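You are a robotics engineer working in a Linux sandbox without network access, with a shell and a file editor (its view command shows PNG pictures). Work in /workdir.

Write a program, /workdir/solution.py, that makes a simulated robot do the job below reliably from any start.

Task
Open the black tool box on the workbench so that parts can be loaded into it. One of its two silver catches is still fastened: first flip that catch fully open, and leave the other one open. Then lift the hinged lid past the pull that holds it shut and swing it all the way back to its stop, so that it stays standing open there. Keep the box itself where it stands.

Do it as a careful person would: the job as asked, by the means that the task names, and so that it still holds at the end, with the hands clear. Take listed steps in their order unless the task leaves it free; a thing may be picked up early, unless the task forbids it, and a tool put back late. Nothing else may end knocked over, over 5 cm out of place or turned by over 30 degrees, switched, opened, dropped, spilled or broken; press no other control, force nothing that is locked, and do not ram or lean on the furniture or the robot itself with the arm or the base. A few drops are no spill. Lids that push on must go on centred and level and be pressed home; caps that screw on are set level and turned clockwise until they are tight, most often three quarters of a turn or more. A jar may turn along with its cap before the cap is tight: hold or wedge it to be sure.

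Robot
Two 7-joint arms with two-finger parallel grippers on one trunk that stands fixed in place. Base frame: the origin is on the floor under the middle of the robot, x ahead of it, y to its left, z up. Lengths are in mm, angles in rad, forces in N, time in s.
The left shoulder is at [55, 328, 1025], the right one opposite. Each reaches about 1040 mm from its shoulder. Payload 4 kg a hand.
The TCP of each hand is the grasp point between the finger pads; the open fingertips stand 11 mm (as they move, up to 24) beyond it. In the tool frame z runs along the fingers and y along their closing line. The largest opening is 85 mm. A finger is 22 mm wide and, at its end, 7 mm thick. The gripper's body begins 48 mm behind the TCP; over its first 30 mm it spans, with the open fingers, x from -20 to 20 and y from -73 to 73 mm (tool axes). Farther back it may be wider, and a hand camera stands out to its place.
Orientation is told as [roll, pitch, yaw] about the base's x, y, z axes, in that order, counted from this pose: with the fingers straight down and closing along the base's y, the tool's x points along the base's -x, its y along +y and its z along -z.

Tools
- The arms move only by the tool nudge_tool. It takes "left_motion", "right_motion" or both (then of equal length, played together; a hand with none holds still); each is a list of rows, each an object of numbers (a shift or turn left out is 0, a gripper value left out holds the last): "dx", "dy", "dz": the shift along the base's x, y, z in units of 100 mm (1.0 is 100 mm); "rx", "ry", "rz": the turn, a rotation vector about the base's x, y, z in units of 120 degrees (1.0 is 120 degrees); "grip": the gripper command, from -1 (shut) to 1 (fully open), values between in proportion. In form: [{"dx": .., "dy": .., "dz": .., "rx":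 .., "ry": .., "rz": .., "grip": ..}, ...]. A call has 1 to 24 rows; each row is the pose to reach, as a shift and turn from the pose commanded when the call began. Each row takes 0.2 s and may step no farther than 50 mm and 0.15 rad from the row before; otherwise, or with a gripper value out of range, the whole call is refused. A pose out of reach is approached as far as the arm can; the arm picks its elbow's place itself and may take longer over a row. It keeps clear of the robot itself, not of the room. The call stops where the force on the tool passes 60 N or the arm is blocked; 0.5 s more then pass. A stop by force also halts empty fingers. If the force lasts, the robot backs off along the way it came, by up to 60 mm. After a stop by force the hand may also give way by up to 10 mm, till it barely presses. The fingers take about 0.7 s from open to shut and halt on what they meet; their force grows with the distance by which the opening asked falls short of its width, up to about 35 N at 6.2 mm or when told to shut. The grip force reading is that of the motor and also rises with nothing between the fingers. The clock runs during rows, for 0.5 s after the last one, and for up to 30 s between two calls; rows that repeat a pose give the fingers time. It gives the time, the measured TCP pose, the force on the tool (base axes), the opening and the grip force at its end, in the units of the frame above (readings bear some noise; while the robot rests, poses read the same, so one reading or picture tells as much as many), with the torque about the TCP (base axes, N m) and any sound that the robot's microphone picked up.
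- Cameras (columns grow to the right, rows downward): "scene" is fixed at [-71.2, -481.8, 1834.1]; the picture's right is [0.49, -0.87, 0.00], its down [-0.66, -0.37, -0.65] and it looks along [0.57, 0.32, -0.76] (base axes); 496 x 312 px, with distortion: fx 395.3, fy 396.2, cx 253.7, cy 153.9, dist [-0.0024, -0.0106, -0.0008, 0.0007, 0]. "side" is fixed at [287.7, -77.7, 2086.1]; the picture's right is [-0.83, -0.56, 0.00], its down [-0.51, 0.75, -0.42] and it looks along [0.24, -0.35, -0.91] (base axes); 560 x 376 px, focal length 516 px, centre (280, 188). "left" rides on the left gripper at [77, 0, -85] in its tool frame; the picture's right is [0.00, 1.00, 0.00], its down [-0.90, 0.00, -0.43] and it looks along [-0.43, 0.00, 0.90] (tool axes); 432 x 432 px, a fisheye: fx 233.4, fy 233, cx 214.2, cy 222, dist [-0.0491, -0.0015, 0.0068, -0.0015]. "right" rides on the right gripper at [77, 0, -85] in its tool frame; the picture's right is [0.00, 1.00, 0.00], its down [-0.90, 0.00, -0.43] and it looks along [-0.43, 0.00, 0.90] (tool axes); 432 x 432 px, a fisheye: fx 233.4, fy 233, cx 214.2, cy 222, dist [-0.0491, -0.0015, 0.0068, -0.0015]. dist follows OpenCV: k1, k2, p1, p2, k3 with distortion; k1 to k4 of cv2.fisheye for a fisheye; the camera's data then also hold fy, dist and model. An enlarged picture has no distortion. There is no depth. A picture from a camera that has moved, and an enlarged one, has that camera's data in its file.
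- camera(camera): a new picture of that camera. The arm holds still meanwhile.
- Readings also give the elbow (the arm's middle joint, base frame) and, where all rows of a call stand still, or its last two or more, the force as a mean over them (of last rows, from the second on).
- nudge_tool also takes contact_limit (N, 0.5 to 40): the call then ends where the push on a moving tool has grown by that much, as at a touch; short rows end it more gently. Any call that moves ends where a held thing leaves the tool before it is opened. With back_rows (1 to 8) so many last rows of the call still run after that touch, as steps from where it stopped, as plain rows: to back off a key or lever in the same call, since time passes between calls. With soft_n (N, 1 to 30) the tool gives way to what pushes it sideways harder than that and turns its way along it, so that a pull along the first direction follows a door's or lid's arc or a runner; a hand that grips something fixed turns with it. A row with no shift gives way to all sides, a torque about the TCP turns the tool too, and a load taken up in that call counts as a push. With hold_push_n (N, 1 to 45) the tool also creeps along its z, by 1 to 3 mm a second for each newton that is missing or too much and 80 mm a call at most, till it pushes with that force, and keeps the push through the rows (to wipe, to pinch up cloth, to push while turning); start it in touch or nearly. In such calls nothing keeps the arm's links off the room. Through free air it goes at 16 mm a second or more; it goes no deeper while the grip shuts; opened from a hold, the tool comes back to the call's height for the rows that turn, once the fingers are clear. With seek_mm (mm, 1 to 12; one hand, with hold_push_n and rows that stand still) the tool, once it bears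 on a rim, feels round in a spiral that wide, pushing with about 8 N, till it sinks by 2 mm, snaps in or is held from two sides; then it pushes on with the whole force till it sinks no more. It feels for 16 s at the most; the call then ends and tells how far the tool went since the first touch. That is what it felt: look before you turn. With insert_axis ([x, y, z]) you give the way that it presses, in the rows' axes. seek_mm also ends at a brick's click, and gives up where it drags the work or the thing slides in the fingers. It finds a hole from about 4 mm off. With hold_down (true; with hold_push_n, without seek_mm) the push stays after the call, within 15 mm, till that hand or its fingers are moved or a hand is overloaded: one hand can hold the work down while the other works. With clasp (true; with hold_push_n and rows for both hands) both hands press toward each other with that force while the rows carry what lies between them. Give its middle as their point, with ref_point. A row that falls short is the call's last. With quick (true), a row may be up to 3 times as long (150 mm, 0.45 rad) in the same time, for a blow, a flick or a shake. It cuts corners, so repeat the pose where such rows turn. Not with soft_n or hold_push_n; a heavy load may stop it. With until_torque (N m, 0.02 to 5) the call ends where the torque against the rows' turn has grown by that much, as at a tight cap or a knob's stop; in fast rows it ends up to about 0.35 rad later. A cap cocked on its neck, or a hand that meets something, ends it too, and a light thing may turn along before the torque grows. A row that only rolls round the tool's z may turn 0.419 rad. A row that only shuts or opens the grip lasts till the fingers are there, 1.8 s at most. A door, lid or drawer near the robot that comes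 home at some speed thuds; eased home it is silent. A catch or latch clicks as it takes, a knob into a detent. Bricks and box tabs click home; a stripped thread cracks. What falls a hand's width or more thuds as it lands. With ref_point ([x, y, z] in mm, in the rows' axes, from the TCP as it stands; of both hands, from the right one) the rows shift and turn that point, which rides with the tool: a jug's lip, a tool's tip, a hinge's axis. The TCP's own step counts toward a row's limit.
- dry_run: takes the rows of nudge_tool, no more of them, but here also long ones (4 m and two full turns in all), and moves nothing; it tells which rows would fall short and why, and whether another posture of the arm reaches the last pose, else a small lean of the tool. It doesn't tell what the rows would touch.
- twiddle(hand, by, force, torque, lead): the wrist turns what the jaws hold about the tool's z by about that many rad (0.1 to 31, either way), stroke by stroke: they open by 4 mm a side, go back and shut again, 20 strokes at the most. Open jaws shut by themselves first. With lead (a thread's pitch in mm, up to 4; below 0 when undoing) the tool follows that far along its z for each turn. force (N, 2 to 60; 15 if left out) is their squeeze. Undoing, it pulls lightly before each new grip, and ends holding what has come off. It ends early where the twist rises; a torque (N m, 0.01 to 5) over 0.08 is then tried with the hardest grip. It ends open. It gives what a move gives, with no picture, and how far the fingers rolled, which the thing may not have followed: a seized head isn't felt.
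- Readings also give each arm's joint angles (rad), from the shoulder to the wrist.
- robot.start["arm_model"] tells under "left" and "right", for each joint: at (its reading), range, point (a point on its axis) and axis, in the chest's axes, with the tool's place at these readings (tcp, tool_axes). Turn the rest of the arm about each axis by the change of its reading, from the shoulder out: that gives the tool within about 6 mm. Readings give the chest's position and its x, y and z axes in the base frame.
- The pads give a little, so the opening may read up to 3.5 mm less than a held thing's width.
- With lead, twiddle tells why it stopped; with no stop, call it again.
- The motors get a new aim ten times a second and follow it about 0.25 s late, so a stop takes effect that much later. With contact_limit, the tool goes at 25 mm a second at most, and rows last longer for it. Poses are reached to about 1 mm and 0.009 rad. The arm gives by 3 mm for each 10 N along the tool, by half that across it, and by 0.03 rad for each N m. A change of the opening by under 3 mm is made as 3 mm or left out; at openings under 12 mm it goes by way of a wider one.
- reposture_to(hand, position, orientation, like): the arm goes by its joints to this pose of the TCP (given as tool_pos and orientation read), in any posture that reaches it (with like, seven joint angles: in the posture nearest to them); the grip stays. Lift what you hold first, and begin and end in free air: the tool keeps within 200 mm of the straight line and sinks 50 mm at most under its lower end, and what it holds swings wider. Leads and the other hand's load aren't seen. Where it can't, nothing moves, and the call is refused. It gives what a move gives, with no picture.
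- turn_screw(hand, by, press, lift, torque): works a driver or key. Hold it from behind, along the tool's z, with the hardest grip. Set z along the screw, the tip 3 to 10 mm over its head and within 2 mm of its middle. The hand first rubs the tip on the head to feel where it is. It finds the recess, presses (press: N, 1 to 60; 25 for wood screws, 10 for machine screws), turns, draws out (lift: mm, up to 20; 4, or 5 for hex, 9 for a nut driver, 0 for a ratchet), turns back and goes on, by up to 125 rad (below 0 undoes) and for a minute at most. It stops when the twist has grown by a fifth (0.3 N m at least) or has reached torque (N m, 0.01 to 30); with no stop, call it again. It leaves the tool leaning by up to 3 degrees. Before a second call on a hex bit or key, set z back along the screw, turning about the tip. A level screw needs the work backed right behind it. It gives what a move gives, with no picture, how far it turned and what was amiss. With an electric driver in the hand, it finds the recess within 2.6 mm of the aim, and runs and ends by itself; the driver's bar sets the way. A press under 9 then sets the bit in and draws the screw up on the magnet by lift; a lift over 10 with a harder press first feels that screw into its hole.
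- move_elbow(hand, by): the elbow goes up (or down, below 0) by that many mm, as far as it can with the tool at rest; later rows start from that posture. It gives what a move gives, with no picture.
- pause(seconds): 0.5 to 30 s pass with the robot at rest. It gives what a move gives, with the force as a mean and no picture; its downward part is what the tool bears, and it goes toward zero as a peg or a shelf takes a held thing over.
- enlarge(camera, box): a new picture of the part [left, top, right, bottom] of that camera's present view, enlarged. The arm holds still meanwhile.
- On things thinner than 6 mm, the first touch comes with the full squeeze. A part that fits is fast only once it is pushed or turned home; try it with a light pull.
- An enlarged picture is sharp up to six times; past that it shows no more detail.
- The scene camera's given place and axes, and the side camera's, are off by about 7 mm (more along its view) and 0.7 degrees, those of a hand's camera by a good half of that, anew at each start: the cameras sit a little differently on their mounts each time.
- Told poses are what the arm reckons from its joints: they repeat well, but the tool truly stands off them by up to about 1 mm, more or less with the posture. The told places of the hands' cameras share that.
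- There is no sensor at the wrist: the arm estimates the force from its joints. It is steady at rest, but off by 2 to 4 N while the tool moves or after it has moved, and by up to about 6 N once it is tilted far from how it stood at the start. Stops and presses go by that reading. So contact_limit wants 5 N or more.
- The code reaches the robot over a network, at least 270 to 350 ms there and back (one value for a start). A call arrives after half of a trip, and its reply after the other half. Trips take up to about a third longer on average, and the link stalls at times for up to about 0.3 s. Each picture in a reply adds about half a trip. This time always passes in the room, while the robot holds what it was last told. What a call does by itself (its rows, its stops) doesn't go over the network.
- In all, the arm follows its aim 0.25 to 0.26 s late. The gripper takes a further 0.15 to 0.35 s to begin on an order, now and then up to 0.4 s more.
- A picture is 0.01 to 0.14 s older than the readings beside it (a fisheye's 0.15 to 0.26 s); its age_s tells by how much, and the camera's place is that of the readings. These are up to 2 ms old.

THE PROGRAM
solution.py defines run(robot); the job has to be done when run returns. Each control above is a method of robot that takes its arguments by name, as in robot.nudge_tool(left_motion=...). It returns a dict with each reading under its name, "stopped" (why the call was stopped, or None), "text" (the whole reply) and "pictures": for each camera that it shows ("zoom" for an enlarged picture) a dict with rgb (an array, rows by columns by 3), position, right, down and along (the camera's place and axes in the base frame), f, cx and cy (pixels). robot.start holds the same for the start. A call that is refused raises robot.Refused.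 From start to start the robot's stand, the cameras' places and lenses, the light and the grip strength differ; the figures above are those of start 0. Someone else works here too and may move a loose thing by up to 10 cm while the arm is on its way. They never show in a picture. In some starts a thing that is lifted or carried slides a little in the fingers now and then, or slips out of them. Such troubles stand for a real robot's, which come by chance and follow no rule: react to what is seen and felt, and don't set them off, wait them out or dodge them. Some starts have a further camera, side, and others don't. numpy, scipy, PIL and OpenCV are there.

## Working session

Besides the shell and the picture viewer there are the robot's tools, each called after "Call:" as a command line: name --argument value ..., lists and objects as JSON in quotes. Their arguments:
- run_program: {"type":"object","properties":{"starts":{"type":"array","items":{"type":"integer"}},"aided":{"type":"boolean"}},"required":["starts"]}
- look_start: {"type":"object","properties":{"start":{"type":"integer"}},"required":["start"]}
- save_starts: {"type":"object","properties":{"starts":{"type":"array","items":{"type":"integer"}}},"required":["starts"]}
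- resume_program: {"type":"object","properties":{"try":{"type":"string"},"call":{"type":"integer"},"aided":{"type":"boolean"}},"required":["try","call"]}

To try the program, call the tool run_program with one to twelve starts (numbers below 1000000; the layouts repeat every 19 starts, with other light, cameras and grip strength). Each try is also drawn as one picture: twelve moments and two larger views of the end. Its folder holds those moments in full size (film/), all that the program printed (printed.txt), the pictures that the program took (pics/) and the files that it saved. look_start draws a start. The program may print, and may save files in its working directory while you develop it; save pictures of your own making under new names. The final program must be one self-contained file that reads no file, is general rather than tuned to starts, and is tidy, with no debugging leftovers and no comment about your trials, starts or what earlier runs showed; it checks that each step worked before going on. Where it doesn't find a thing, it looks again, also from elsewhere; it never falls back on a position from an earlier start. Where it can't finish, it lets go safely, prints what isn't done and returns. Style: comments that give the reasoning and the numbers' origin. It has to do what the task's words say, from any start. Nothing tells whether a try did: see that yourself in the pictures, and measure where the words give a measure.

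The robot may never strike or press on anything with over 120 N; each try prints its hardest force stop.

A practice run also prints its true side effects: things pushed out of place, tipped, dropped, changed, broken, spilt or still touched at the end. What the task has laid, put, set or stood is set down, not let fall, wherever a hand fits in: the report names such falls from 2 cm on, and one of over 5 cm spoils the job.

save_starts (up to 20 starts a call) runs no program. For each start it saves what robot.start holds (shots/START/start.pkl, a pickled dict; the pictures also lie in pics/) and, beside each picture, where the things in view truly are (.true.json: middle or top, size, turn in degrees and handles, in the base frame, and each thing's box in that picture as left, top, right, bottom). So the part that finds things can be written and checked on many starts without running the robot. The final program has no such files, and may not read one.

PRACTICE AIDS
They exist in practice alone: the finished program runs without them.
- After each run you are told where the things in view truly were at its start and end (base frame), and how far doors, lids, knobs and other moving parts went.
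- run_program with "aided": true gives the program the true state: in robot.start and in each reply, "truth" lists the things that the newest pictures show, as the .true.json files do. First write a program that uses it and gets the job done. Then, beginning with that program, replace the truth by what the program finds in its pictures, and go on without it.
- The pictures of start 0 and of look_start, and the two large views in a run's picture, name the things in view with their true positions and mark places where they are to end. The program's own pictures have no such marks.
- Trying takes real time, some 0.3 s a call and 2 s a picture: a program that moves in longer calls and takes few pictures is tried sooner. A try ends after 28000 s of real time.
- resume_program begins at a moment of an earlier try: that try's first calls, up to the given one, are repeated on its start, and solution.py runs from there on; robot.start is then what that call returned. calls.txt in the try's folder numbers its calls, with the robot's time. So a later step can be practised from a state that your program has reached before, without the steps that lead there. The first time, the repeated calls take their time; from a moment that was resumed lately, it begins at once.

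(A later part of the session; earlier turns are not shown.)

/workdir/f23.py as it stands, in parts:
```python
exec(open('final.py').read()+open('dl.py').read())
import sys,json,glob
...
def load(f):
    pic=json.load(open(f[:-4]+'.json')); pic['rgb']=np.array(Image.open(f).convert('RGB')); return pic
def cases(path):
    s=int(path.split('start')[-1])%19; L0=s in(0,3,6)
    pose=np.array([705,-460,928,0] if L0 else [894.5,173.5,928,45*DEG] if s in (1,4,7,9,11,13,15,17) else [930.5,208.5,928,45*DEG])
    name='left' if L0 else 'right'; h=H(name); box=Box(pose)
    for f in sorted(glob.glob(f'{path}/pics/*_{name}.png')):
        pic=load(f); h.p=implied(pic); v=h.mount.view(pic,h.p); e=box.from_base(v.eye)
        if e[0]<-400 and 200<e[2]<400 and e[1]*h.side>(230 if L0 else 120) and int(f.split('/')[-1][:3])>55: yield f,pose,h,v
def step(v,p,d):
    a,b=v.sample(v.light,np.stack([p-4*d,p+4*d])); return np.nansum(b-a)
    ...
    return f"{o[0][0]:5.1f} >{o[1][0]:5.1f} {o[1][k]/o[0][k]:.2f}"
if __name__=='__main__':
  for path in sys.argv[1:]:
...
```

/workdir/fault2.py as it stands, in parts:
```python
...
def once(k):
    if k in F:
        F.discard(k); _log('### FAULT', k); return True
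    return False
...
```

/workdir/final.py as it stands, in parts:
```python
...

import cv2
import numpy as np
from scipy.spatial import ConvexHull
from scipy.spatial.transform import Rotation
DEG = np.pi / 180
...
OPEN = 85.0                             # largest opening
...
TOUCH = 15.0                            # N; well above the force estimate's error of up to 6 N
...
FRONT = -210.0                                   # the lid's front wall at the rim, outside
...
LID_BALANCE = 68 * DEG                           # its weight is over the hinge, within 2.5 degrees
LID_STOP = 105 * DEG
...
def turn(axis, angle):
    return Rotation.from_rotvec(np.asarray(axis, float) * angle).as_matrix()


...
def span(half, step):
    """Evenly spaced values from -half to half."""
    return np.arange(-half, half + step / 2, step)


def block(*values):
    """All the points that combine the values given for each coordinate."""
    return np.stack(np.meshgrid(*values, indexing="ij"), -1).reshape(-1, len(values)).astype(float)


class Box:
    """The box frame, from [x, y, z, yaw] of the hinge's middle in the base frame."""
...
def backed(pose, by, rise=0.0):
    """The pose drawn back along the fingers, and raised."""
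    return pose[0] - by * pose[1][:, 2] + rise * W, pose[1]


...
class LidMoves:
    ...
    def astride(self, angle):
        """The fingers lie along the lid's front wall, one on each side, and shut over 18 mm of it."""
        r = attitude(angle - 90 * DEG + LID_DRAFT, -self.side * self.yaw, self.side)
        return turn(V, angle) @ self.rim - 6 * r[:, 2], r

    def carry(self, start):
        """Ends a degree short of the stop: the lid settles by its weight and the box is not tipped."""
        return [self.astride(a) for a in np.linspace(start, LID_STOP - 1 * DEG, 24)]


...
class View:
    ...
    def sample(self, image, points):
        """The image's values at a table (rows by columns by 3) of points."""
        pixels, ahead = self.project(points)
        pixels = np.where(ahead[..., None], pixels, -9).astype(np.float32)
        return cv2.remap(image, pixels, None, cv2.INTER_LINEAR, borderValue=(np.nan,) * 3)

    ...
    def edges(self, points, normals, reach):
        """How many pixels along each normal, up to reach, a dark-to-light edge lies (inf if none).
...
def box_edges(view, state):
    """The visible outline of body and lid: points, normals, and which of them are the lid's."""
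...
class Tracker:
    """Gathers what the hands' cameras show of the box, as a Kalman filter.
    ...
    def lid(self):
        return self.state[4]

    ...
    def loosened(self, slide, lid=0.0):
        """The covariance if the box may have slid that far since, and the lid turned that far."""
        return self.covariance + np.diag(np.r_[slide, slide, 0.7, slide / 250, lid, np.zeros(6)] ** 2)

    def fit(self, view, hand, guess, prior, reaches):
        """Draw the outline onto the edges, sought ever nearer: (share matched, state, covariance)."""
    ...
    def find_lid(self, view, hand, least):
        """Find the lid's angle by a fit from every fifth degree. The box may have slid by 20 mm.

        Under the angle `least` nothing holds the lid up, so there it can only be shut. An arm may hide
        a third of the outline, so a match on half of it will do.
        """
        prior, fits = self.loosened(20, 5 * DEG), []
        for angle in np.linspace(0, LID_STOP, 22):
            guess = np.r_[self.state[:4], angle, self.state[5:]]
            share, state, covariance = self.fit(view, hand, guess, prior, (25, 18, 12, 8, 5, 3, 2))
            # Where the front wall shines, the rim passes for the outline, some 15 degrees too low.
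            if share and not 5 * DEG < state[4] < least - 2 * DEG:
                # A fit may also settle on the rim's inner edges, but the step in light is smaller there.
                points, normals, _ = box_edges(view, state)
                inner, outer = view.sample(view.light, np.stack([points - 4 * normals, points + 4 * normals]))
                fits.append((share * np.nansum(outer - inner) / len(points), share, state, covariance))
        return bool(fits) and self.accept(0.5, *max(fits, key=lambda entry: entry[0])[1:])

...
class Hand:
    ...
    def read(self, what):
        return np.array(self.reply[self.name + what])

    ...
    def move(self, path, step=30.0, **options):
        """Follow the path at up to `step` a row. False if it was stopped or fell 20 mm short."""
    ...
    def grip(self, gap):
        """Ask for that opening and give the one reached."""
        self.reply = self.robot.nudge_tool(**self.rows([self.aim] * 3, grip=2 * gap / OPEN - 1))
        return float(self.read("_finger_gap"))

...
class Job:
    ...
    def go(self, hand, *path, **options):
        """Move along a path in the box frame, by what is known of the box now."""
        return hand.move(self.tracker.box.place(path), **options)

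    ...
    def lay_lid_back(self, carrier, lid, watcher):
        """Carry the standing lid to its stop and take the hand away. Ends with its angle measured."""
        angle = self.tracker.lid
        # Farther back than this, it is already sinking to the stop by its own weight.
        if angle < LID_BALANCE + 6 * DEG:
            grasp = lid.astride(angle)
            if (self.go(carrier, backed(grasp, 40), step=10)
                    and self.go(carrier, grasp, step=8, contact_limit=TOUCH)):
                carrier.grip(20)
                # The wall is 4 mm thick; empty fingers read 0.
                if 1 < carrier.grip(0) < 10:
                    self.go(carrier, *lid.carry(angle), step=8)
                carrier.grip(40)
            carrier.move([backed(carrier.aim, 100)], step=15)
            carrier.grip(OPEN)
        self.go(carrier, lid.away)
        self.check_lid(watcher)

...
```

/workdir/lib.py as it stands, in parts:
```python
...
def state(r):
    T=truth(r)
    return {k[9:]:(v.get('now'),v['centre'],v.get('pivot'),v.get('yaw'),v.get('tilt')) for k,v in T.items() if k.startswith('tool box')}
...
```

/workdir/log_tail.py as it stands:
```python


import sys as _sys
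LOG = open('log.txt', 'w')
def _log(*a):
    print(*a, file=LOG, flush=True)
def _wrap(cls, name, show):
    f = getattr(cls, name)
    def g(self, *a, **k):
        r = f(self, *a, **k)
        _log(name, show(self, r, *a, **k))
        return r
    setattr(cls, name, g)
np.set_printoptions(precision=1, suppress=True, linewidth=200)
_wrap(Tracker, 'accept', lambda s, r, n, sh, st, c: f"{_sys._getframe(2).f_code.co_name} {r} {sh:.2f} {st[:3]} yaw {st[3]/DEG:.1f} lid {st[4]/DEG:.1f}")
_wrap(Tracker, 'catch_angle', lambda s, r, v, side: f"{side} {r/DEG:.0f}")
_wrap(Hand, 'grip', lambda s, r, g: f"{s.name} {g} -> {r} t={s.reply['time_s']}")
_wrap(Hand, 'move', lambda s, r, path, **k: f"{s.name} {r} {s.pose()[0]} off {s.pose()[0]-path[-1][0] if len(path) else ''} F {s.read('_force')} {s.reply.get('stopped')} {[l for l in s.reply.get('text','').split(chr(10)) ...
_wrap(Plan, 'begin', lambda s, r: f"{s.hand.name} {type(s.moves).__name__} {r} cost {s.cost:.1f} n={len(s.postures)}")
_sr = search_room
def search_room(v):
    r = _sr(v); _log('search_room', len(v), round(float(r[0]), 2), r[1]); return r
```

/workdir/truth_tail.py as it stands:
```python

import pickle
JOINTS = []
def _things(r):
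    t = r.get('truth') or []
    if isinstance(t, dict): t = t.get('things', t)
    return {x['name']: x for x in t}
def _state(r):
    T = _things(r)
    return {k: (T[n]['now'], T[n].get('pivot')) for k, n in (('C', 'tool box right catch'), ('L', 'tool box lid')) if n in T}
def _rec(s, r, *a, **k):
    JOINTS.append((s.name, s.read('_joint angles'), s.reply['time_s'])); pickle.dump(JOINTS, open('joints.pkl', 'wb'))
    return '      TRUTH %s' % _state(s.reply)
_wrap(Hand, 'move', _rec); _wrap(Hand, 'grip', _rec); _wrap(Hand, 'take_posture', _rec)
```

```bash
cd /workdir && python3 - <<'E'
s=open('final.py').read()
old=s[s.index("        angle = self.tracker.lid\n        # Farther back"):s.index("        self.go(carrier, lid.away)\n")]
new='''        # It cannot stand farther back than this, so a higher reading may be an error. If the lid has
        # really gone on, the fingers only shut on air.
        angle = min(self.tracker.lid, LID_BALANCE + 4 * DEG)
        grasp = lid.astride(angle)
        if (self.go(carrier, backed(grasp, 40), step=10)
                and self.go(carrier, grasp, step=8, contact_limit=TOUCH)):
            carrier.grip(20)
            # The wall is 4 mm thick; empty fingers read 0.
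            if 1 < carrier.grip(0) < 10:
                self.go(carrier, *lid.carry(angle), step=8)
            carrier.grip(40)
        carrier.move([backed(carrier.aim, 100)], step=15)
        carrier.grip(OPEN)
'''
s=s.replace(old,new)
open('final.py','w').write(s)
E
diff final_v3.py final.py; awk 'length>110' final.py; cat fault2.py; cat showlog.py
```

```text
527c527
<     def find_lid(self, view, hand):
---
>     def find_lid(self, view, hand, least):
530c530,531
<         An arm may hide a third of the outline, so a match on half of it will do.
---
>         Under the angle `least` nothing holds the lid up, so there it can only be shut. An arm may hide
>         a third of the outline, so a match on half of it will do.
536c537,538
<             if share:
---
>             # Where the front wall shines, the rim passes for the outline, some 15 degrees too low.
>             if share and not 5 * DEG < state[4] < least - 2 * DEG:
841c843
<     def see_lid(self, hand):
---
>     def see_lid(self, hand, least):
844c846
<         found = self.tracker.find_lid(hand.look(), hand)
---
>         found = self.tracker.find_lid(hand.look(), hand, least)
846c848
<             found = hand.move([backed(stand, 0, 60)]) and self.tracker.find_lid(hand.look(), hand)
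---
>             found = hand.move([backed(stand, 0, 60)]) and self.tracker.find_lid(hand.look(), hand, least)
852c854
<         if not self.see_lid(hand):
---
>         if not self.see_lid(hand, LID_BALANCE - 3 * DEG):
910c912
<             if not (self.see_lid(watcher) and self.tracker.lid_is_up):
---
>             if not (self.see_lid(watcher, start) and self.tracker.lid_is_up):
919,931c921,933
<         angle = self.tracker.lid
<         # Farther back than this, it is already sinking to the stop by its own weight.
<         if angle < LID_BALANCE + 6 * DEG:
<             grasp = lid.astride(angle)
<             if (self.go(carrier, backed(grasp, 40), step=10)
<                     and self.go(carrier, grasp, step=8, contact_limit=TOUCH)):
<                 carrier.grip(20)
<                 # The wall is 4 mm thick; empty fingers read 0.
<                 if 1 < carrier.grip(0) < 10:
<                     self.go(carrier, *lid.carry(angle), step=8)
<                 carrier.grip(40)
<             carrier.move([backed(carrier.aim, 100)], step=15)
<             carrier.grip(OPEN)
---
>         # It cannot stand farther back than this, so a higher reading may be an error. If the lid has
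>         # really gone on, the fingers only shut on air.
>         angle = min(self.tracker.lid, LID_BALANCE + 4 * DEG)
>         grasp = lid.astride(angle)
>         if (self.go(carrier, backed(grasp, 40), step=10)
>                 and self.go(carrier, grasp, step=8, contact_limit=TOUCH)):
>             carrier.grip(20)
>             # The wall is 4 mm thick; empty fingers read 0.
>             if 1 < carrier.grip(0) < 10:
>                 self.go(carrier, *lid.carry(angle), step=8)
>             carrier.grip(40)
>         carrier.move([backed(carrier.aim, 100)], step=15)
>         carrier.grip(OPEN)

F = set()
def once(k):
    if k in F:
        F.discard(k); _log('### FAULT', k); return True
    return False
_so = Job.share_out
Job.share_out = lambda self, d: _so(self, -18 if once('A') else d)
_bl = Job.balance_lid
def _b(self, *a):
    global LID_BALANCE
    keep = LID_BALANCE
    if once('B'): LID_BALANCE = 62 * DEG
    elif once('C'): LID_BALANCE = 74 * DEG
    if once('F'):
        def blind(h):
            del self.see_lid; return False
        self.see_lid = blind
    r = _bl(self, *a); LID_BALANCE = keep; self.__dict__.pop('see_lid', None); _log('balance', r)
    return r
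Job.balance_lid = _b
_ll = Job.lay_lid_back
def _l(self, *a):
    if once('D'):
        g = a[0].grip
        def fake(gap):
            if gap == 0: del a[0].grip; return 0.0
            return g(gap)
        a[0].grip = fake
    return _ll(self, *a)
Job.lay_lid_back = _l
_sr2 = search_room
def search_room(v):
    r = _sr2(v)
    return (0.0, None) if once('E') else r
_fc = Job.flip_catch
def _f(self, *a):
    if once('G'): self.tracker.state[:2] += (-30, 70)
    return _fc(self, *a)
Job.flip_catch = _f
_run = run
def run(robot):
    x = _things(robot.start)['tool box lid']['pivot'][0]
    F.update(PLAN[0 if x < 800 else 1 if x < 910 else 2])
    _run(robot)
import re,sys
for p in sys.argv[1:]:
    print('==',p); out=[]
    for l in open(p+'/log.txt').read().split('\n'):
        if 'TRUTH' in l:
            m=re.search(r"'L': \(([-\d.]+), (\[.*?\])",l)
            if out and m and not l.startswith('take'): out[-1]+=' L=%s %s'%m.groups()
        else: out.append(l[:200])
    last=None
    for o in out:
        if o.startswith(('move','grip')):
            k=re.search(r'L=(\S+)',o); k=round(float(k.group(1))) if k else last
            if k==last and 'False' not in o and o.count('[]')+o.startswith('grip'): continue
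            last=k; o=re.sub(r'\[[^\]]*\] off \[[^\]]*\]','',o,count=1)
        if o.startswith('accept find_box True'): continue
        print(o)
```

```bash
cd /workdir && sed -i 's/def blind(h):/def blind(h, least):/' fault2.py && python3 - <<'E'
s=open('fault2.py').read()
s=s.replace("    if once('D'):","    if once('H'): self.tracker.state[4] = 79 * DEG\n    if once('D'):")
open('fault2.py','w').write(s)
E
(cat final.py log_tail.py truth_tail.py fault2.py; echo "PLAN=['H','C','HD']") > solution.py; python3 -m py_compile solution.py && echo ok
```

```text
ok
```

Call:
run_program --starts '[22,23,24]' --aided true

```text
start 22: the program ran to its end; ended at 170 s after 61 calls; force stops 0; side effects: none; picture: runs/024_start22/film.png
truly, at the start (base frame, mm): tool box right catch middle [489.0, -572.0, 953.0], turned to -0.0 degrees (shut 0.0, open 90.0); tool box lid middle [599.0, -460.0, 970.0], turned to -0.0 degrees (shut 0.0, open 105.0); glue bottle cap middle [410.0, 350.0, 960.0], turned 90.0 degrees; wood glue bottle middle [410.0, 350.0, 875.0], turned 90.0 degrees; wood scrap middle [454.0, 228.0, 808.0], turned 150.0 degrees; steel parts dish middle [470.0, 215.0, 816.0], turned 180.0 degrees; wood scrap middle [488.0, 227.0, 808.0], turned -160.0 degrees; wood scrap middle [455.0, 200.0, 808.0], turned -175.0 degrees; glue dish middle [540.0, 330.0, 813.0], turned 180.0 degrees; wood scrap middle [484.0, 199.0, 809.0], turned -105.0 degrees; hand brush middle [525.0, 100.0, 839.0], turned 180.0 degrees; tool box left catch middle [436.0, -348.0, 901.0], turned to 90.0 degrees (shut 0.0, open 90.0); glue cup middle [615.0, 370.0, 825.0], turned 180.0 degrees; drill direction switch middle [474.0, -44.0, 964.0], slid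 to 4.0 (shut -4.0, open 4.0); cordless drill middle [481.0, -40.0, 936.0], turned 0.0 degrees; drill trigger middle [502.0, -40.0, 952.0], slid to -0.0 (shut 0.0, open 9.0)
truly, at the end (base frame, mm): tool box right catch middle [428.0, -571.0, 901.0], turned to 90.0 degrees (shut 0.0, open 90.0); tool box lid middle [767.0, -461.0, 1020.0], turned to 105.0 degrees (shut 0.0, open 105.0); tool box left catch middle [429.0, -347.0, 901.0], turned to 90.0 degrees (shut 0.0, open 90.0); drill direction switch middle [474.0, -44.0, 964.0], slid to 4.0 (shut -4.0, open 4.0); cordless drill middle [481.0, -40.0, 936.0], turned 0.0 degrees; drill chuck middle [577.0, -40.0, 996.0], turned to -0.0 degrees (shut 0.0, open 360.0); drill battery middle [480.0, -40.0, 823.0], turned 0.0 degrees; hand brush middle [525.0, 100.0, 839.0], turned 180.0 degrees; tool box middle [592.0, -460.0, 865.0], turned -90.0 degrees
truly, parts that move: tool box right catch turns from 0 (shut) to 90 (open) degrees: -0 at the start, -0 to 90 on the way, 90 at the end; tool box lid turns from 0 (shut) to 105 (open) degrees: -0 at the start, -0 to 105 on the way, 105 at the end; tool box left catch turns from 0 (shut) to 90 (open) degrees: 90 at the start, 90 to 90 on the way, 90 at the end; drill direction switch slides from -4 (shut) to 4 (open) mm: 4 at the start, 4 to 4 on the way, 4 at the end; drill trigger slides from 0 (shut) to 9 (open) mm: -0 at the start, -0 to -0 on the way, -0 at the end; spare bar clamp release tab turns from 0 (shut) to 18 (open) degrees: -0 at the start, -0 to -0 on the way, -0 at the end; drill chuck turns from 0 (shut) to 360 (open) degrees: -0 at the start, -0 to -0 on the way, -0 at the end
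Done: both catches are open and the lid stands at 105 degrees.

start 23: the program ran to its end; ended at 162 s after 60 calls; force stops 0; side effects: none; picture: runs/024_start23/film.png
truly, at the start (base frame, mm): tool box right catch middle [821.0, -58.0, 953.0], turned to -0.0 degrees (shut 0.0, open 90.0); tool box lid middle [820.0, 98.0, 970.0], turned to -0.0 degrees (shut 0.0, open 105.0); drill direction switch middle [437.0, 304.0, 964.0], slid to 4.0 (shut -4.0, open 4.0); cordless drill middle [439.0, 312.0, 936.0], turned 45.0 degrees; drill chuck middle [507.0, 380.0, 996.0], turned to -0.0 degrees (shut 0.0, open 360.0)
truly, at the end (base frame, mm): tool box right catch middle [781.0, -98.0, 901.0], turned to 90.0 degrees (shut 0.0, open 90.0); tool box lid middle [943.0, 219.0, 1020.0], turned to 105.0 degrees (shut 0.0, open 105.0); tool box left catch middle [624.0, 62.0, 901.0], turned to 90.0 degrees (shut 0.0, open 90.0); drill direction switch middle [437.0, 304.0, 964.0], slid to 4.0 (shut -4.0, open 4.0); drill chuck middle [507.0, 380.0, 996.0], turned to -0.0 degrees (shut 0.0, open 360.0); drill trigger middle [454.0, 327.0, 952.0], slid to -0.0 (shut 0.0, open 9.0); cordless drill middle [439.0, 312.0, 936.0], turned 45.0 degrees; aluminium ruler middle [1022.0, -194.0, 801.0], turned -132.0 degrees; short video lamp middle [638.0, -680.0, 793.0], turned -135.0 degrees; tool box middle [819.0, 97.0, 865.0], turned -45.0 degrees
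truly, parts that move: tool box right catch turns from 0 (shut) to 90 (open) degrees: -0 at the start, -0 to 90 on the way, 90 at the end; tool box lid turns from 0 (shut) to 105 (open) degrees: -0 at the start, -0 to 105 on the way, 105 at the end; drill direction switch slides from -4 (shut) to 4 (open) mm: 4 at the start, 4 to 4 on the way, 4 at the end; drill chuck turns from 0 (shut) to 360 (open) degrees: -0 at the start, -0 to -0 on the way, -0 at the end; tool box left catch turns from 0 (shut) to 90 (open) degrees: 90 at the start, 90 to 90 on the way, 90 at the end; drill trigger slides from 0 (shut) to 9 (open) mm: -0 at the start, -0 to -0 on the way, -0 at the end; spare bar clamp release tab turns from 0 (shut) to 18 (open) degrees: -0 at the start, -0 to -0 on the way, -0 at the end
Done: both catches are open and the lid stands at 105 degrees.

start 24: the program ran to its end; ended at 191 s after 70 calls; force stops 0; side effects: none; picture: runs/024_start24/film.png
truly, at the start (base frame, mm): tool box right catch middle [857.0, -23.0, 953.0], turned to -0.0 degrees (shut 0.0, open 90.0); tool box lid middle [855.0, 134.0, 970.0], turned to -0.0 degrees (shut 0.0, open 105.0); drill direction switch middle [473.0, 340.0, 964.0], slid to 4.0 (shut -4.0, open 4.0); cordless drill middle [474.0, 347.0, 936.0], turned 45.0 degrees; drill trigger middle [490.0, 362.0, 952.0], slid to -0.0 (shut 0.0, open 9.0); drill chuck middle [542.0, 415.0, 996.0], turned to -0.0 degrees (shut 0.0, open 360.0)
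truly, at the end (base frame, mm): tool box right catch middle [817.0, -62.0, 901.0], turned to 90.0 degrees (shut 0.0, open 90.0); tool box lid middle [979.0, 255.0, 1020.0], turned to 105.0 degrees (shut 0.0, open 105.0); tool box left catch middle [660.0, 97.0, 901.0], turned to 90.0 degrees (shut 0.0, open 90.0); drill direction switch middle [473.0, 340.0, 964.0], slid to 4.0 (shut -4.0, open 4.0); drill chuck middle [542.0, 415.0, 996.0], turned to -0.0 degrees (shut 0.0, open 360.0); drill trigger middle [490.0, 362.0, 952.0], slid to -0.0 (shut 0.0, open 9.0); cordless drill middle [474.0, 347.0, 936.0], turned 45.0 degrees; aluminium ruler middle [1057.0, -159.0, 801.0], turned -132.0 degrees; short video lamp middle [673.0, -645.0, 793.0], turned -135.0 degrees; tool box middle [855.0, 132.0, 865.0], turned -45.0 degrees
truly, parts that move: tool box right catch turns from 0 (shut) to 90 (open) degrees: -0 at the start, -0 to 90 on the way, 90 at the end; tool box lid turns from 0 (shut) to 105 (open) degrees: -0 at the start, -0 to 105 on the way, 105 at the end; drill direction switch slides from -4 (shut) to 4 (open) mm: 4 at the start, 4 to 4 on the way, 4 at the end; drill trigger slides from 0 (shut) to 9 (open) mm: -0 at the start, -0 to -0 on the way, -0 at the end; drill chuck turns from 0 (shut) to 360 (open) degrees: -0 at the start, -0 to -0 on the way, -0 at the end; tool box left catch turns from 0 (shut) to 90 (open) degrees: 90 at the start, 90 to 90 on the way, 90 at the end; spare bar clamp release tab turns from 0 (shut) to 18 (open) degrees: -0 at the start, -0 to -0 on the way, -0 at the end
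Done: both catches are open and the lid stands at 105 degrees.
```

```bash
cd /workdir && cp final.py solution.py; python3 showlog.py runs/024_start22 runs/024_start23 runs/024_start24 | cut -c1-170
```

```text
== runs/024_start22
move left True  F [-0.2  0.7  1.4] None [] L=-0.0 [706.0, -460.0, 928.0]
search_room 2 0.3 [ 703. -458.  930.   -0.]
begin right SurveyMoves True cost 0.8 n=57
catch_angle 1 87
catch_angle -1 0
begin right CatchMoves True cost 3.8 n=42
begin right SurveyMoves True cost 1.0 n=58
catch_angle 1 87
catch_angle -1 90
begin right LidMoves True cost 2.8 n=30
begin left LipMoves True cost 2.5 n=60
accept find_box False 0.53 [ 706.  -460.1  927.9] yaw -0.2 lid 0.0
move left True  F [-1.7  0.8 -3.1] None [] L=12.4 [705.0, -460.0, 928.0]
move right True  F [-2.4  1.5 -4. ] None [] L=17.8 [706.0, -460.0, 928.0]
move right True  F [-1.6 -0.4 -1.8] None [] L=68.3 [706.0, -460.0, 928.0]
accept find_lid True 0.56 [ 705.6 -461.8  927.6] yaw -0.1 lid 98.4
balance None
### FAULT H
grip right 0 -> 3.8 t=153.5 L=69.5 [703.0, -461.0, 928.0]
move right True  F [ 0.   0.9 -5.3] None [] L=102.9 [698.0, -461.0, 928.0]
grip right 40 -> 40.0 t=162.0 L=105.0 [698.0, -461.0, 928.0]
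accept find_lid True 0.91 [ 698.6 -461.6  927.1] yaw -0.2 lid 104.9

== runs/024_start23
move left True  F [-0.1  0.  -0.1] None [] L=-0.0 [895.0, 174.0, 928.0]
search_room 2 0.27 [909.1 167.2 940.    0.8]
begin right SurveyMoves True cost 0.4 n=56
catch_angle 1 87
catch_angle -1 0
begin right CatchMoves True cost 2.6 n=46
begin right SurveyMoves True cost 0.3 n=58
catch_angle 1 90
catch_angle -1 90
begin right LipMoves True cost 1.2 n=55
begin left LidMoves True cost 3.8 n=48
move right True  F [-2.  -0.5  1. ] None [] L=12.4 [895.0, 172.0, 928.0]
move left True  F [ 1.7  0.3 -2.8] None [] L=18.4 [895.0, 172.0, 928.0]
### FAULT C
move left True  F [1.6 0.  1.3] None [] L=105.0 [894.0, 171.0, 928.0]
accept find_lid True 0.89 [891.3 171.7 929. ] yaw 45.3 lid 106.0
balance None
accept find_lid True 0.89 [892.7 172.7 928.2] yaw 45.1 lid 105.1

== runs/024_start24
move left True  F [0.  0.2 0.1] None [] L=-0.0 [931.0, 209.0, 928.0]
search_room 2 0.33 [937.2 217.1 915.    0.8]
begin right SurveyMoves True cost 0.4 n=58
catch_angle 1 90
catch_angle -1 0
begin right CatchMoves True cost 3.0 n=41
begin right SurveyMoves True cost 0.2 n=58
catch_angle 1 87
catch_angle -1 90
begin right LipMoves True cost 1.4 n=53
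begin left LidMoves True cost 3.6 n=48
move right True  F [-2.6 -1.6 -1.8] None [] L=12.7 [930.0, 207.0, 928.0]
move left True  F [ 0.5 -1.9 -2.7] None [] L=12.3 [930.0, 207.0, 928.0]
move left True  F [-0.4 -2.  -5.6] None [] L=17.4 [930.0, 207.0, 928.0]
move left True  F [ 0.9 -1.6 -3.3] None [] L=67.8 [930.0, 207.0, 928.0]
accept find_lid True 0.82 [929.7 208.5 927.2] yaw 44.9 lid 68.4
balance None
### FAULT H
### FAULT D
accept find_lid True 0.83 [929.6 208.6 926.9] yaw 44.9 lid 68.5
move left True  F [2.9 0.2 1. ] None [] L=103.7 [930.0, 207.0, 928.0]
grip left 40 -> 39.9 t=183.0 L=105.0 [930.0, 207.0, 928.0]
accept find_lid True 0.89 [929.8 208.9 926.8] yaw 44.8 lid 104.8
```

```bash
cd /workdir && cat > f25.py <<'E'
exec(open('f23.py').read().split("if __name__")[0])
from multiprocessing import Pool
import pickle
def one(path):
    out=[]
    for f,pose,h,v in cases(path):
        n=int(f.split('/')[-1][:3])
        if n<66: continue
        T=Tracker(pose); T.covariance[:4,:4]/=400; prior=T.loosened(20,5*DEG); fits=[]
        for a in np.linspace(0,LID_STOP,22):
            sh,st,_=T.fit(v,h,np.r_[pose,a,np.zeros(6)],prior,(25,18,12,8,5,3,2))
            if not sh: continue
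            p,nn,onlid=box_edges(v,st); b=Box(st); R=b.axes@turn(V,st[4])
            io=v.sample(v.light,np.stack([p-4*nn,p+4*nn]))
            off,_=v.edges(p,nn,2)
            rim=b.origin+block((FRONT,),span(180,7.5),(0,))@R.T
            rio=v.sample(v.light,np.stack([rim-4*R@W,rim+4*R@W]))
            wall=(v.eye-rim[0])@(-R@U)
            fits.append(dict(a=st[4]/DEG,sh=sh,st=st,io=io,off=off,onlid=onlid,rio=rio,wall=wall,loc=(p-b.origin)@R))
        out.append((path[5:]+' %03d'%n,fits))
    return out
if __name__=='__main__':
    with Pool(2) as P: R=sum(P.map(one,sys.argv[1:]),[])
    pickle.dump(R,open('f25.pkl','wb')); print(len(R))
E
OMP_NUM_THREADS=1 timeout 570 python3 f25.py runs/022_* runs/023_* runs/024_* runs/010_* runs/011_* runs/012_*
```

```text
45
```

```bash
cd /workdir && cat > f26.py <<'E'
import pickle,numpy as np
R=pickle.load(open('f25.pkl','rb'))
def sat(d,k): return np.nan_to_num(d/(np.abs(d)+k))
def rel(io): return np.nan_to_num((io[1]-io[0])/(io[1]+io[0]+40))
M={
 'now':lambda f:f['sh']*np.nansum(np.diff(f['io'],axis=0))/f['io'].shape[1],
 'share':lambda f:f['sh'],
 'sum':lambda f:f['sh']*np.nansum(np.diff(f['io'],axis=0)),
 'count':lambda f:f['sh']*f['io'].shape[1],
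 'cnt2':lambda f:f['sh']**2*f['io'].shape[1],
 'sat30':lambda f:f['sh']*sat(np.diff(f['io'],axis=0),30).mean(),
 'sat30s':lambda f:f['sh']*sat(np.diff(f['io'],axis=0),30).sum(),
 'rel':lambda f:f['sh']*rel(f['io']).mean(),
 'rels':lambda f:f['sh']*rel(f['io']).sum(),
 'rim':lambda f:f['sh']*(np.nansum(np.diff(f['io'],axis=0))+(f['wall']>0)*np.nansum(np.diff(f['rio'],axis=0)))/f['io'].shape[1],
}
print(' '*18,' '.join('%7s'%k for k in M))
for name,fits in R:
    ok=[f for f in fits if not 5<f['a']<56]
    b=max(ok,key=M['now'])
    true=104.7 if (b['a']>101 and b['sh']>0.8) else 69
    row=[]
    for k,m in M.items():
        t=[m(f) for f in ok if abs(f['a']-true)<2.5]; o=[m(f) for f in ok if abs(f['a']-true)>4]
        row.append(max(o)/max(t) if t else 9)
    print('%-18s'%name,' '.join('%7.2f'%r for r in row),true)
E
python3 f26.py
```

```text
                       now   share     sum   count    cnt2   sat30  sat30s     rel    rels     rim
022_start120 068      0.68    0.79    0.67    0.78    0.62    0.67    0.66    0.68    0.67    0.64 69
022_start120 081      0.83    0.91    0.84    0.92    0.84    0.84    0.85    0.80    0.81    0.84 104.7
022_start137 068      0.90    0.96    0.88    0.94    0.90    0.92    0.90    0.89    0.87    0.87 69
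022_start137 081      0.83    0.91    0.83    0.91    0.83    0.85    0.86    0.81    0.82    0.84 104.7
022_start22 069       0.99    0.85    0.99    0.85    0.73    0.94    0.94    0.89    0.89    0.91 69
022_start22 073       0.85    0.92    0.86    0.93    0.85    0.85    0.86    0.82    0.83    0.86 104.7
022_start22 075       0.82    0.90    0.83    0.91    0.81    0.82    0.83    0.79    0.80    0.83 104.7
022_start23 068       0.75    0.87    0.75    0.87    0.75    0.84    0.83    0.75    0.74    0.72 69
022_start23 081       0.82    0.91    0.83    0.93    0.85    0.85    0.86    0.80    0.82    0.83 104.7
022_start24 068       0.78    0.85    0.77    0.85    0.72    0.78    0.78    0.79    0.78    0.76 69
022_start24 081       0.84    0.92    0.85    0.94    0.86    0.86    0.87    0.83    0.84    0.85 104.7
022_start25 068       0.77    0.85    0.76    0.84    0.72    0.73    0.72    0.76    0.75    0.73 69
022_start25 081       0.84    0.92    0.85    0.93    0.85    0.87    0.88    0.82    0.83    0.86 104.7
022_start26 068       0.72    0.84    0.70    0.81    0.69    0.72    0.71    0.73    0.70    0.70 69
022_start26 081       0.79    0.89    0.80    0.90    0.81    0.83    0.84    0.79    0.80    0.81 104.7
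022_start27 068       0.86    0.89    0.84    0.89    0.79    0.83    0.82    0.86    0.84    0.82 69
022_start27 081       0.80    0.90    0.81    0.91    0.82    0.84    0.85    0.80    0.80    0.81 104.7
022_start41 069       0.75    0.86    0.74    0.84    0.72    0.73    0.73    0.73    0.72    0.71 69
022_start41 082       0.82    0.90    0.83    0.91    0.82    0.84    0.85    0.78    0.79    0.83 104.7
022_start48 068       0.82    0.86    0.80    0.84    0.72    0.81    0.79    0.83    0.81    0.79 69
022_start48 081       0.80    0.89    0.81    0.90    0.81    0.83    0.84    0.80    0.80    0.81 104.7
022_start63 068       0.68    0.78    0.67    0.77    0.60    0.71    0.69    0.69    0.67    0.64 69
022_start63 081       0.86    0.92    0.87    0.92    0.84    0.86    0.87    0.83    0.83    0.87 104.7
022_start85 068       0.80    0.88    0.78    0.85    0.75    0.81    0.79    0.80    0.78    0.77 69
022_start85 081       0.83    0.91    0.84    0.93    0.84    0.85    0.87    0.82    0.83    0.84 104.7
023_start22 068       0.79    0.76    0.78    0.75    0.57    0.75    0.75    0.72    0.70    0.74 69
023_start22 072       0.85    0.92    0.85    0.92    0.84    0.85    0.86    0.82    0.82    0.86 104.7
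023_start22 074       0.82    0.90    0.83    0.92    0.82    0.83    0.84    0.79    0.80    0.83 104.7
024_start22 068       0.87    0.76    0.86    0.75    0.57    0.83    0.82    0.76    0.75    0.81 69
024_start22 081       0.83    0.90    0.84    0.91    0.82    0.83    0.84    0.80    0.81    0.84 104.7
024_start23 068       0.82    0.92    0.83    0.93    0.86    0.84    0.86    0.81    0.82    0.83 104.7
024_start23 079       0.81    0.90    0.82    0.91    0.82    0.84    0.85    0.80    0.81    0.82 104.7
024_start24 069       0.79    0.87    0.77    0.85    0.73    0.80    0.78    0.79    0.78    0.76 69
024_start24 079       0.81    0.89    0.79    0.89    0.79    0.81    0.79    0.82    0.80    0.79 69
024_start24 092       0.84    0.91    0.85    0.93    0.84    0.86    0.88    0.83    0.84    0.85 104.7
010_start19 069       0.95    0.98    0.93    0.96    0.95    0.91    0.88    0.95    0.93    0.90 69
010_start19 082       0.79    0.88    0.80    0.90    0.79    0.80    0.82    0.77    0.79    0.81 104.7
010_start20 068       0.79    0.88    0.79    0.88    0.77    0.82    0.82    0.80    0.79    0.79 69
010_start20 081       0.77    0.87    0.79    0.89    0.77    0.80    0.81    0.77    0.78    0.79 104.7
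010_start21 068       0.83    0.89    0.81    0.87    0.77    0.84    0.82    0.84    0.82    0.80 69
010_start21 081       0.81    0.91    0.82    0.93    0.84    0.85    0.86    0.80    0.81    0.83 104.7
012_start4 070        9.00    9.00    9.00    9.00    9.00    9.00    9.00    9.00    9.00    9.00 69
012_start5 095        9.00    9.00    9.00    9.00    9.00    9.00    9.00    9.00    9.00    9.00 69
012_start5 100        0.80    0.90    0.82    0.94    0.84    0.83    0.85    0.79    0.81    0.82 104.7
012_start5 102        0.82    0.91    0.82    0.92    0.83    0.85    0.85    0.81    0.81    0.83 104.7
```

```bash
cd /workdir && ls runs/024_start22/pics | grep png | tail -5
```

```text
047_left.png
053_right.png
063_left.png
068_left.png
081_left.png
```

```bash
cd /workdir && cat > f27.py <<'E'
exec(open('f23.py').read().split("if __name__")[0])
from multiprocessing import Pool
import time
WIDE=(25,18,12,8,5,3,2); NARROW=(5,4,3,2)
def cands(T,v,h,angles,reaches,prior):
    o=[]
    for a in angles:
        sh,st,_=T.fit(v,h,np.r_[T.state[:4],a,T.state[5:]],prior,reaches)
        if sh and not 5*DEG<st[4]<56*DEG:
            p,n,_=box_edges(v,st); o.append((st[4]/DEG,sh,step(v,p,n)/len(p)))
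    return o
def best(o,k):
    b=max(o,key=lambda x:x[1]**k*x[2]); return '%5.1f/%.2f'%b[:2]
def one(arg):
    path,num=arg.split(':'); out=[]; rng=np.random.default_rng(1)
    for f,pose,h,v in cases(path):
        if f.split('/')[-1][:3]!=num: continue
        for k in range(8):
            T=Tracker(pose+rng.normal(size=4)*[1,1,.5,.2*DEG]); T.covariance[:4,:4]/=900; T.covariance[5:,5:]/=9
            T.state[5:]=rng.normal(size=6)*.15*DEG
            A=np.linspace(0,LID_STOP,22)
            w=cands(T,v,h,A,WIDE,T.loosened(20,5*DEG))
            n=cands(T,v,h,A,NARROW,T.loosened(20,5*DEG))
            out.append(f"{arg[5:]} wide {best(w,1)} {best(w,2)} narrow {best(n,1)} {best(n,2)} both {best(w+n,1)} {best(w+n,2)}")
    return out
if __name__=='__main__':
    with Pool(2) as P:
        for o in P.imap(one,sys.argv[1:]): print('\n'.join(o),flush=True)
E
time OMP_NUM_THREADS=1 timeout 570 python3 f27.py runs/022_start22:069 runs/023_start22:068 runs/024_start22:068 runs/010_start19:069 runs/022_start137:068 runs/022_start27:068
```

```text
022_start22:069 wide  67.6/0.56  67.6/0.56 narrow  67.3/0.77  67.3/0.77 both  67.3/0.77  67.3/0.77
022_start22:069 wide  67.3/0.57  67.3/0.57 narrow  67.9/0.78  67.9/0.78 both  67.9/0.78  67.9/0.78
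022_start22:069 wide  65.6/0.54  65.6/0.54 narrow  66.7/0.76  66.7/0.76 both  66.7/0.76  66.7/0.76
022_start22:069 wide  67.7/0.54  67.4/0.55 narrow  67.5/0.76  67.5/0.76 both  67.5/0.76  67.5/0.76
022_start22:069 wide  67.5/0.55  67.5/0.55 narrow  67.5/0.76  67.5/0.76 both  67.5/0.76  67.5/0.76
022_start22:069 wide  66.1/0.54  66.1/0.54 narrow  66.7/0.66  66.3/0.67 both  66.7/0.66  66.3/0.67
022_start22:069 wide  66.7/0.55  66.7/0.55 narrow  67.5/0.75  67.5/0.75 both  67.5/0.75  67.5/0.75
022_start22:069 wide  68.0/0.58  68.0/0.58 narrow  67.8/0.78  67.8/0.78 both  67.8/0.78  67.8/0.78
023_start22:068 wide  67.5/0.53  67.5/0.53 narrow  67.7/0.77  67.7/0.77 both  67.7/0.77  67.7/0.77
023_start22:068 wide  68.8/0.59  68.8/0.59 narrow  68.5/0.77  68.5/0.77 both  68.5/0.77  68.5/0.77
023_start22:068 wide  66.4/0.52  66.4/0.52 narrow  67.2/0.72  67.2/0.72 both  67.2/0.72  67.2/0.72
023_start22:068 wide  68.6/0.54  68.6/0.54 narrow  67.8/0.77  67.8/0.77 both  67.8/0.77  67.8/0.77
023_start22:068 wide  67.5/0.54  67.5/0.54 narrow  67.9/0.76  67.9/0.76 both  67.9/0.76  67.9/0.76
023_start22:068 wide  66.6/0.53  66.6/0.53 narrow  67.1/0.67  67.1/0.67 both  67.1/0.67  67.1/0.67
023_start22:068 wide  89.8/0.48  89.8/0.48 narrow  67.8/0.73  67.8/0.73 both  67.8/0.73  67.8/0.73
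023_start22:068 wide  68.7/0.55  68.7/0.55 narrow  68.7/0.80  68.7/0.80 both  68.7/0.80  68.7/0.80
024_start22:068 wide  68.2/0.54  67.9/0.54 narrow  67.6/0.77  67.6/0.77 both  67.6/0.77  67.6/0.77
024_start22:068 wide  68.5/0.57  68.5/0.57 narrow  68.0/0.78  68.0/0.78 both  68.0/0.78  68.0/0.78
024_start22:068 wide  94.3/0.41  66.2/0.53 narrow  67.0/0.72  67.0/0.72 both  67.0/0.72  67.0/0.72
024_start22:068 wide  79.6/0.47  68.3/0.57 narrow  67.8/0.78  67.8/0.78 both  67.8/0.78  67.8/0.78
024_start22:068 wide  81.8/0.48  68.3/0.54 narrow  67.4/0.78  67.4/0.78 both  67.4/0.78  67.4/0.78
024_start22:068 wide  66.3/0.54  66.3/0.54 narrow  67.0/0.68  67.0/0.68 both  67.0/0.68  67.0/0.68
024_start22:068 wide  90.3/0.46  67.1/0.53 narrow  67.4/0.76  67.4/0.76 both  67.4/0.76  67.4/0.76
024_start22:068 wide  68.6/0.57  68.4/0.59 narrow  68.5/0.78  68.5/0.78 both  68.5/0.78  68.5/0.78
010_start19:069 wide  69.0/0.78  69.0/0.78 narrow  69.1/0.79  69.1/0.79 both  69.1/0.79  69.1/0.79
010_start19:069 wide  69.3/0.77  69.3/0.77 narrow  69.1/0.79  69.1/0.79 both  69.1/0.79  69.1/0.79
010_start19:069 wide  68.1/0.76  68.1/0.76 narrow  67.9/0.74  67.9/0.74 both  68.1/0.76  68.1/0.76
010_start19:069 wide  69.1/0.78  69.1/0.78 narrow  69.1/0.77  69.1/0.77 both  69.1/0.78  69.1/0.78
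010_start19:069 wide  69.4/0.79  69.4/0.79 narrow  68.7/0.79  68.7/0.79 both  69.4/0.79  69.4/0.79
010_start19:069 wide  68.1/0.67  68.1/0.67 narrow  67.9/0.67  67.9/0.67 both  68.1/0.67  68.1/0.67
010_start19:069 wide  69.3/0.78  69.3/0.78 narrow  68.9/0.79  68.9/0.79 both  68.9/0.79  68.9/0.79
010_start19:069 wide  69.4/0.77  69.4/0.77 narrow  69.4/0.76  69.4/0.76 both  69.4/0.77  69.4/0.77
022_start137:068 wide  69.6/0.71  69.6/0.71 narrow  69.9/0.71  69.9/0.71 both  69.6/0.71  69.6/0.71
022_start137:068 wide  69.6/0.71  69.6/0.71 narrow  69.6/0.71  69.6/0.71 both  69.6/0.71  69.6/0.71
022_start137:068 wide  69.7/0.71  69.7/0.71 narrow  69.4/0.70  69.4/0.70 both  69.7/0.71  69.7/0.71
022_start137:068 wide  69.6/0.70  69.6/0.70 narrow  69.6/0.70  69.6/0.70 both  69.6/0.70  69.6/0.70
022_start137:068 wide  69.7/0.71  69.7/0.71 narrow  69.7/0.71  69.7/0.71 both  69.7/0.71  69.7/0.71
022_start137:068 wide  69.2/0.73  69.2/0.73 narrow  69.1/0.73  69.1/0.73 both  69.2/0.73  69.2/0.73
022_start137:068 wide  69.4/0.73  69.4/0.73 narrow  69.4/0.73  69.4/0.73 both  69.4/0.73  69.4/0.73
022_start137:068 wide  69.6/0.70  69.6/0.70 narrow  69.6/0.70  69.6/0.70 both  69.6/0.70  69.6/0.70
022_start27:068 wide  69.1/0.79  69.1/0.79 narrow  69.2/0.80  69.2/0.80 both  69.2/0.80  69.2/0.80
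022_start27:068 wide  68.7/0.80  68.7/0.80 narrow  68.8/0.78  68.9/0.78 both  68.7/0.80  68.7/0.80
022_start27:068 wide  68.6/0.80  68.6/0.80 narrow  68.8/0.78  68.8/0.78 both  68.6/0.80  68.6/0.80
022_start27:068 wide  68.9/0.78  68.9/0.78 narrow  68.9/0.77  68.9/0.77 both  68.9/0.78  68.9/0.78
022_start27:068 wide  69.1/0.78  69.1/0.78 narrow  69.2/0.79  69.2/0.79 both  69.1/0.78  69.1/0.78
022_start27:068 wide  68.8/0.81  68.8/0.81 narrow  68.4/0.81  68.4/0.81 both  68.8/0.81  68.8/0.81
022_start27:068 wide  68.7/0.81  68.7/0.81 narrow  69.1/0.79  68.9/0.80 both  68.7/0.81  68.7/0.81
022_start27:068 wide  68.7/0.78  68.7/0.78 narrow  68.7/0.77  68.7/0.77 both  68.7/0.78  68.7/0.78
real	0m50.578s
user	1m27.680s
sys	0m3.853s
```

```bash
cd /workdir && python3 - <<'E'
s=open('final.py').read()
old='''        prior, fits = self.loosened(20, 5 * DEG), []
        for angle in np.linspace(0, LID_STOP, 22):
            guess = np.r_[self.state[:4], angle, self.state[5:]]
            share, state, covariance = self.fit(view, hand, guess, prior, (25, 18, 12, 8, 5, 3, 2))
'''
new='''        # A wide search follows a box that has slid; a narrow one keeps to faint edges.
        wide, narrow = (25, 18, 12, 8, 5, 3, 2), (5, 4, 3, 2)
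        prior, fits = self.loosened(20, 5 * DEG), []
        for angle, reaches in product(np.linspace(0, LID_STOP, 22), (wide, narrow)):
            guess = np.r_[self.state[:4], angle, self.state[5:]]
            share, state, covariance = self.fit(view, hand, guess, prior, reaches)
'''
assert old in s; s=s.replace(old,new)
s=s.replace('''import cv2
import numpy as np
''','''from itertools import product

import cv2
import numpy as np
''',1)
old=s[s.index("        # It cannot stand farther back than this"):s.index("        grasp = lid.astride(angle)\n")]
new='''        # It stands only near its balance, so a higher reading may be an error. If the lid has really
        # gone on, the fingers only shut on air.
        angle = self.tracker.lid if self.tracker.lid < LID_BALANCE + 6 * DEG else LID_BALANCE
'''
s=s.replace(old,new)
open('final.py','w').write(s)
E
awk 'length>110' final.py
cat > f28.py <<'E'
exec(open('f23.py').read().split("if __name__")[0])
from multiprocessing import Pool
import time
def one(path):
    out=[]; rng=np.random.default_rng(2)
    for f,pose,h,v in cases(path):
        n=int(f.split('/')[-1][:3])
        if n<66: continue
        row=[]
        for slide in (1,1,6,12):
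            a=rng.uniform(0,6.28)
            T=Tracker(pose+[slide*np.cos(a),slide*np.sin(a),rng.normal()*.5,rng.normal()*slide/500]); T.covariance[:4,:4]/=900; T.covariance[5:,5:]/=9
            T.state[5:]=rng.normal(size=6)*.15*DEG
            t=time.process_time(); ok=T.find_lid(v,h,58*DEG); t=time.process_time()-t
            row.append('%5.1f(%2.0f)'%(T.lid/DEG,np.linalg.norm(T.state[:2]-pose[:2])) if ok else '   --    ')
        out.append('%-14s %03d %s %.1fs'%(path[5:],n,' '.join(row),t))
    return out
if __name__=='__main__':
    with Pool(2) as P:
        for o in P.imap(one,sys.argv[1:]): print('\n'.join(o),flush=True)
E
time OMP_NUM_THREADS=1 timeout 570 python3 f28.py runs/022_* runs/023_* runs/024_* runs/010_* runs/012_*
```

```text
022_start120   068  69.0( 2)  67.8( 2)  68.0( 3)  68.8( 4) 1.4s
022_start120   081 105.3( 3) 105.2( 2) 105.4( 3) 106.2( 1) 1.5s
022_start137   068  69.9( 3)  69.7( 3)  69.9( 4)  69.8( 3) 1.4s
022_start137   081 104.8( 3) 104.7( 3) 104.9( 2) 104.0( 4) 1.5s
022_start22    069  68.0( 2)  66.7( 2)  67.8( 2)  67.4(13) 1.4s
022_start22    073 105.8( 1) 104.7( 1) 105.8( 2) 106.2( 3) 1.4s
022_start22    075 105.9( 1) 105.8( 1) 105.7( 1) 104.7( 3) 1.4s
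022_start23    068  70.1( 3)  69.8( 3)  69.7( 3)  69.7( 4) 1.4s
022_start23    081 106.2( 4) 105.1( 2) 105.4( 4) 105.1( 3) 1.3s
022_start24    068  68.4( 1)  68.2( 1)  68.4( 2)  68.5( 1) 1.4s
022_start24    081 105.6( 1) 105.2( 1) 105.3( 1) 104.4( 1) 1.4s
022_start25    068  69.3( 5)  68.1( 2)  68.7( 3)  69.1( 4) 1.4s
022_start25    081 104.7( 4) 105.0( 4) 105.4( 3) 106.7( 2) 1.4s
022_start26    068  69.5( 5)  69.5( 5)  69.5( 4)  69.4( 4) 1.3s
022_start26    081 104.3( 4) 104.0( 5) 103.6( 5) 103.8( 6) 1.5s
022_start27    068  68.9( 4)  68.8( 4)  69.0( 4)  68.9( 3) 1.3s
022_start27    081 104.9( 3) 104.3( 5) 104.2( 4) 103.8( 5) 1.5s
022_start41    069  67.2( 1)  66.1( 3)  66.7( 3)  66.8( 4) 1.3s
022_start41    082 106.7( 2) 106.9( 1) 106.9( 3) 108.0( 5) 1.4s
022_start48    068  69.0( 4)  68.6( 4)  68.9( 5)  68.9( 3) 1.3s
022_start48    081 107.0( 5) 105.9( 5) 106.2( 3) 105.8( 3) 1.5s
022_start63    068  68.9( 4)  68.6( 2)  69.0( 4)  69.0( 4) 1.4s
022_start63    081 104.7( 4) 104.2( 4) 105.3( 3) 105.7( 2) 1.4s
022_start85    068  68.4( 1)  67.7( 1)  68.5( 2)  68.4( 1) 1.4s
022_start85    081 105.8( 0) 105.6( 2) 105.3( 1) 105.3( 2) 1.5s
023_start22    068  68.8( 2)  67.2( 3)  68.0( 2)  72.7( 0) 1.5s
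023_start22    072 105.4( 2) 104.9( 1) 105.5( 2) 106.8( 4) 1.3s
023_start22    074 106.1( 2) 105.8( 1) 105.6( 1) 105.1( 3) 1.5s
024_start22    068  68.4( 2)  67.1( 2)  67.7( 3)  74.5( 3) 1.4s
024_start22    081 105.7( 6) 104.9( 6) 105.7( 7) 107.1(11) 1.5s
024_start23    068 105.2( 4) 104.8( 4) 105.3( 4) 105.1( 5) 1.2s
024_start23    079 106.1( 5) 105.5( 4) 105.4( 6) 105.1( 4) 1.3s
024_start24    069  68.7( 0)  68.2( 0)  68.5( 1)  68.6( 1) 1.3s
024_start24    079  68.1( 1)  68.4( 2)  68.6( 1)  68.5( 0) 1.4s
024_start24    092 105.2( 1) 104.5( 1) 105.2( 1) 104.8( 4) 1.5s
010_start19    069  69.6( 5)  68.4( 2)  69.0( 3)  69.6( 4) 1.5s
010_start19    082 105.8( 3) 104.3( 4) 105.9( 3) 106.8( 2) 1.4s
010_start20    068  69.3( 2)  69.1( 2)  69.5( 3)  69.4( 2) 1.5s
010_start20    081 105.9( 1) 105.2( 2) 105.1( 2) 104.0( 3) 1.3s
010_start21    068  69.9( 4)  69.8( 4)  70.0( 3)  69.9( 4) 1.5s
010_start21    081 104.2( 3) 104.2( 3) 104.2( 4) 103.9( 4) 1.4s

012_start4     070 109.7( 4) 110.0( 4) 109.8( 5) 109.9( 3) 1.5s
012_start5     095  93.0( 3)    --     108.4( 3)  99.1( 3) 1.4s
012_start5     100 105.1( 1) 104.9( 2) 104.8( 2) 104.5( 3) 1.5s
012_start5     102 105.0( 2) 104.4( 3) 104.8( 2) 104.3( 4) 1.5s
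real	3m27.433s
user	5m47.062s
sys	0m18.329s
```

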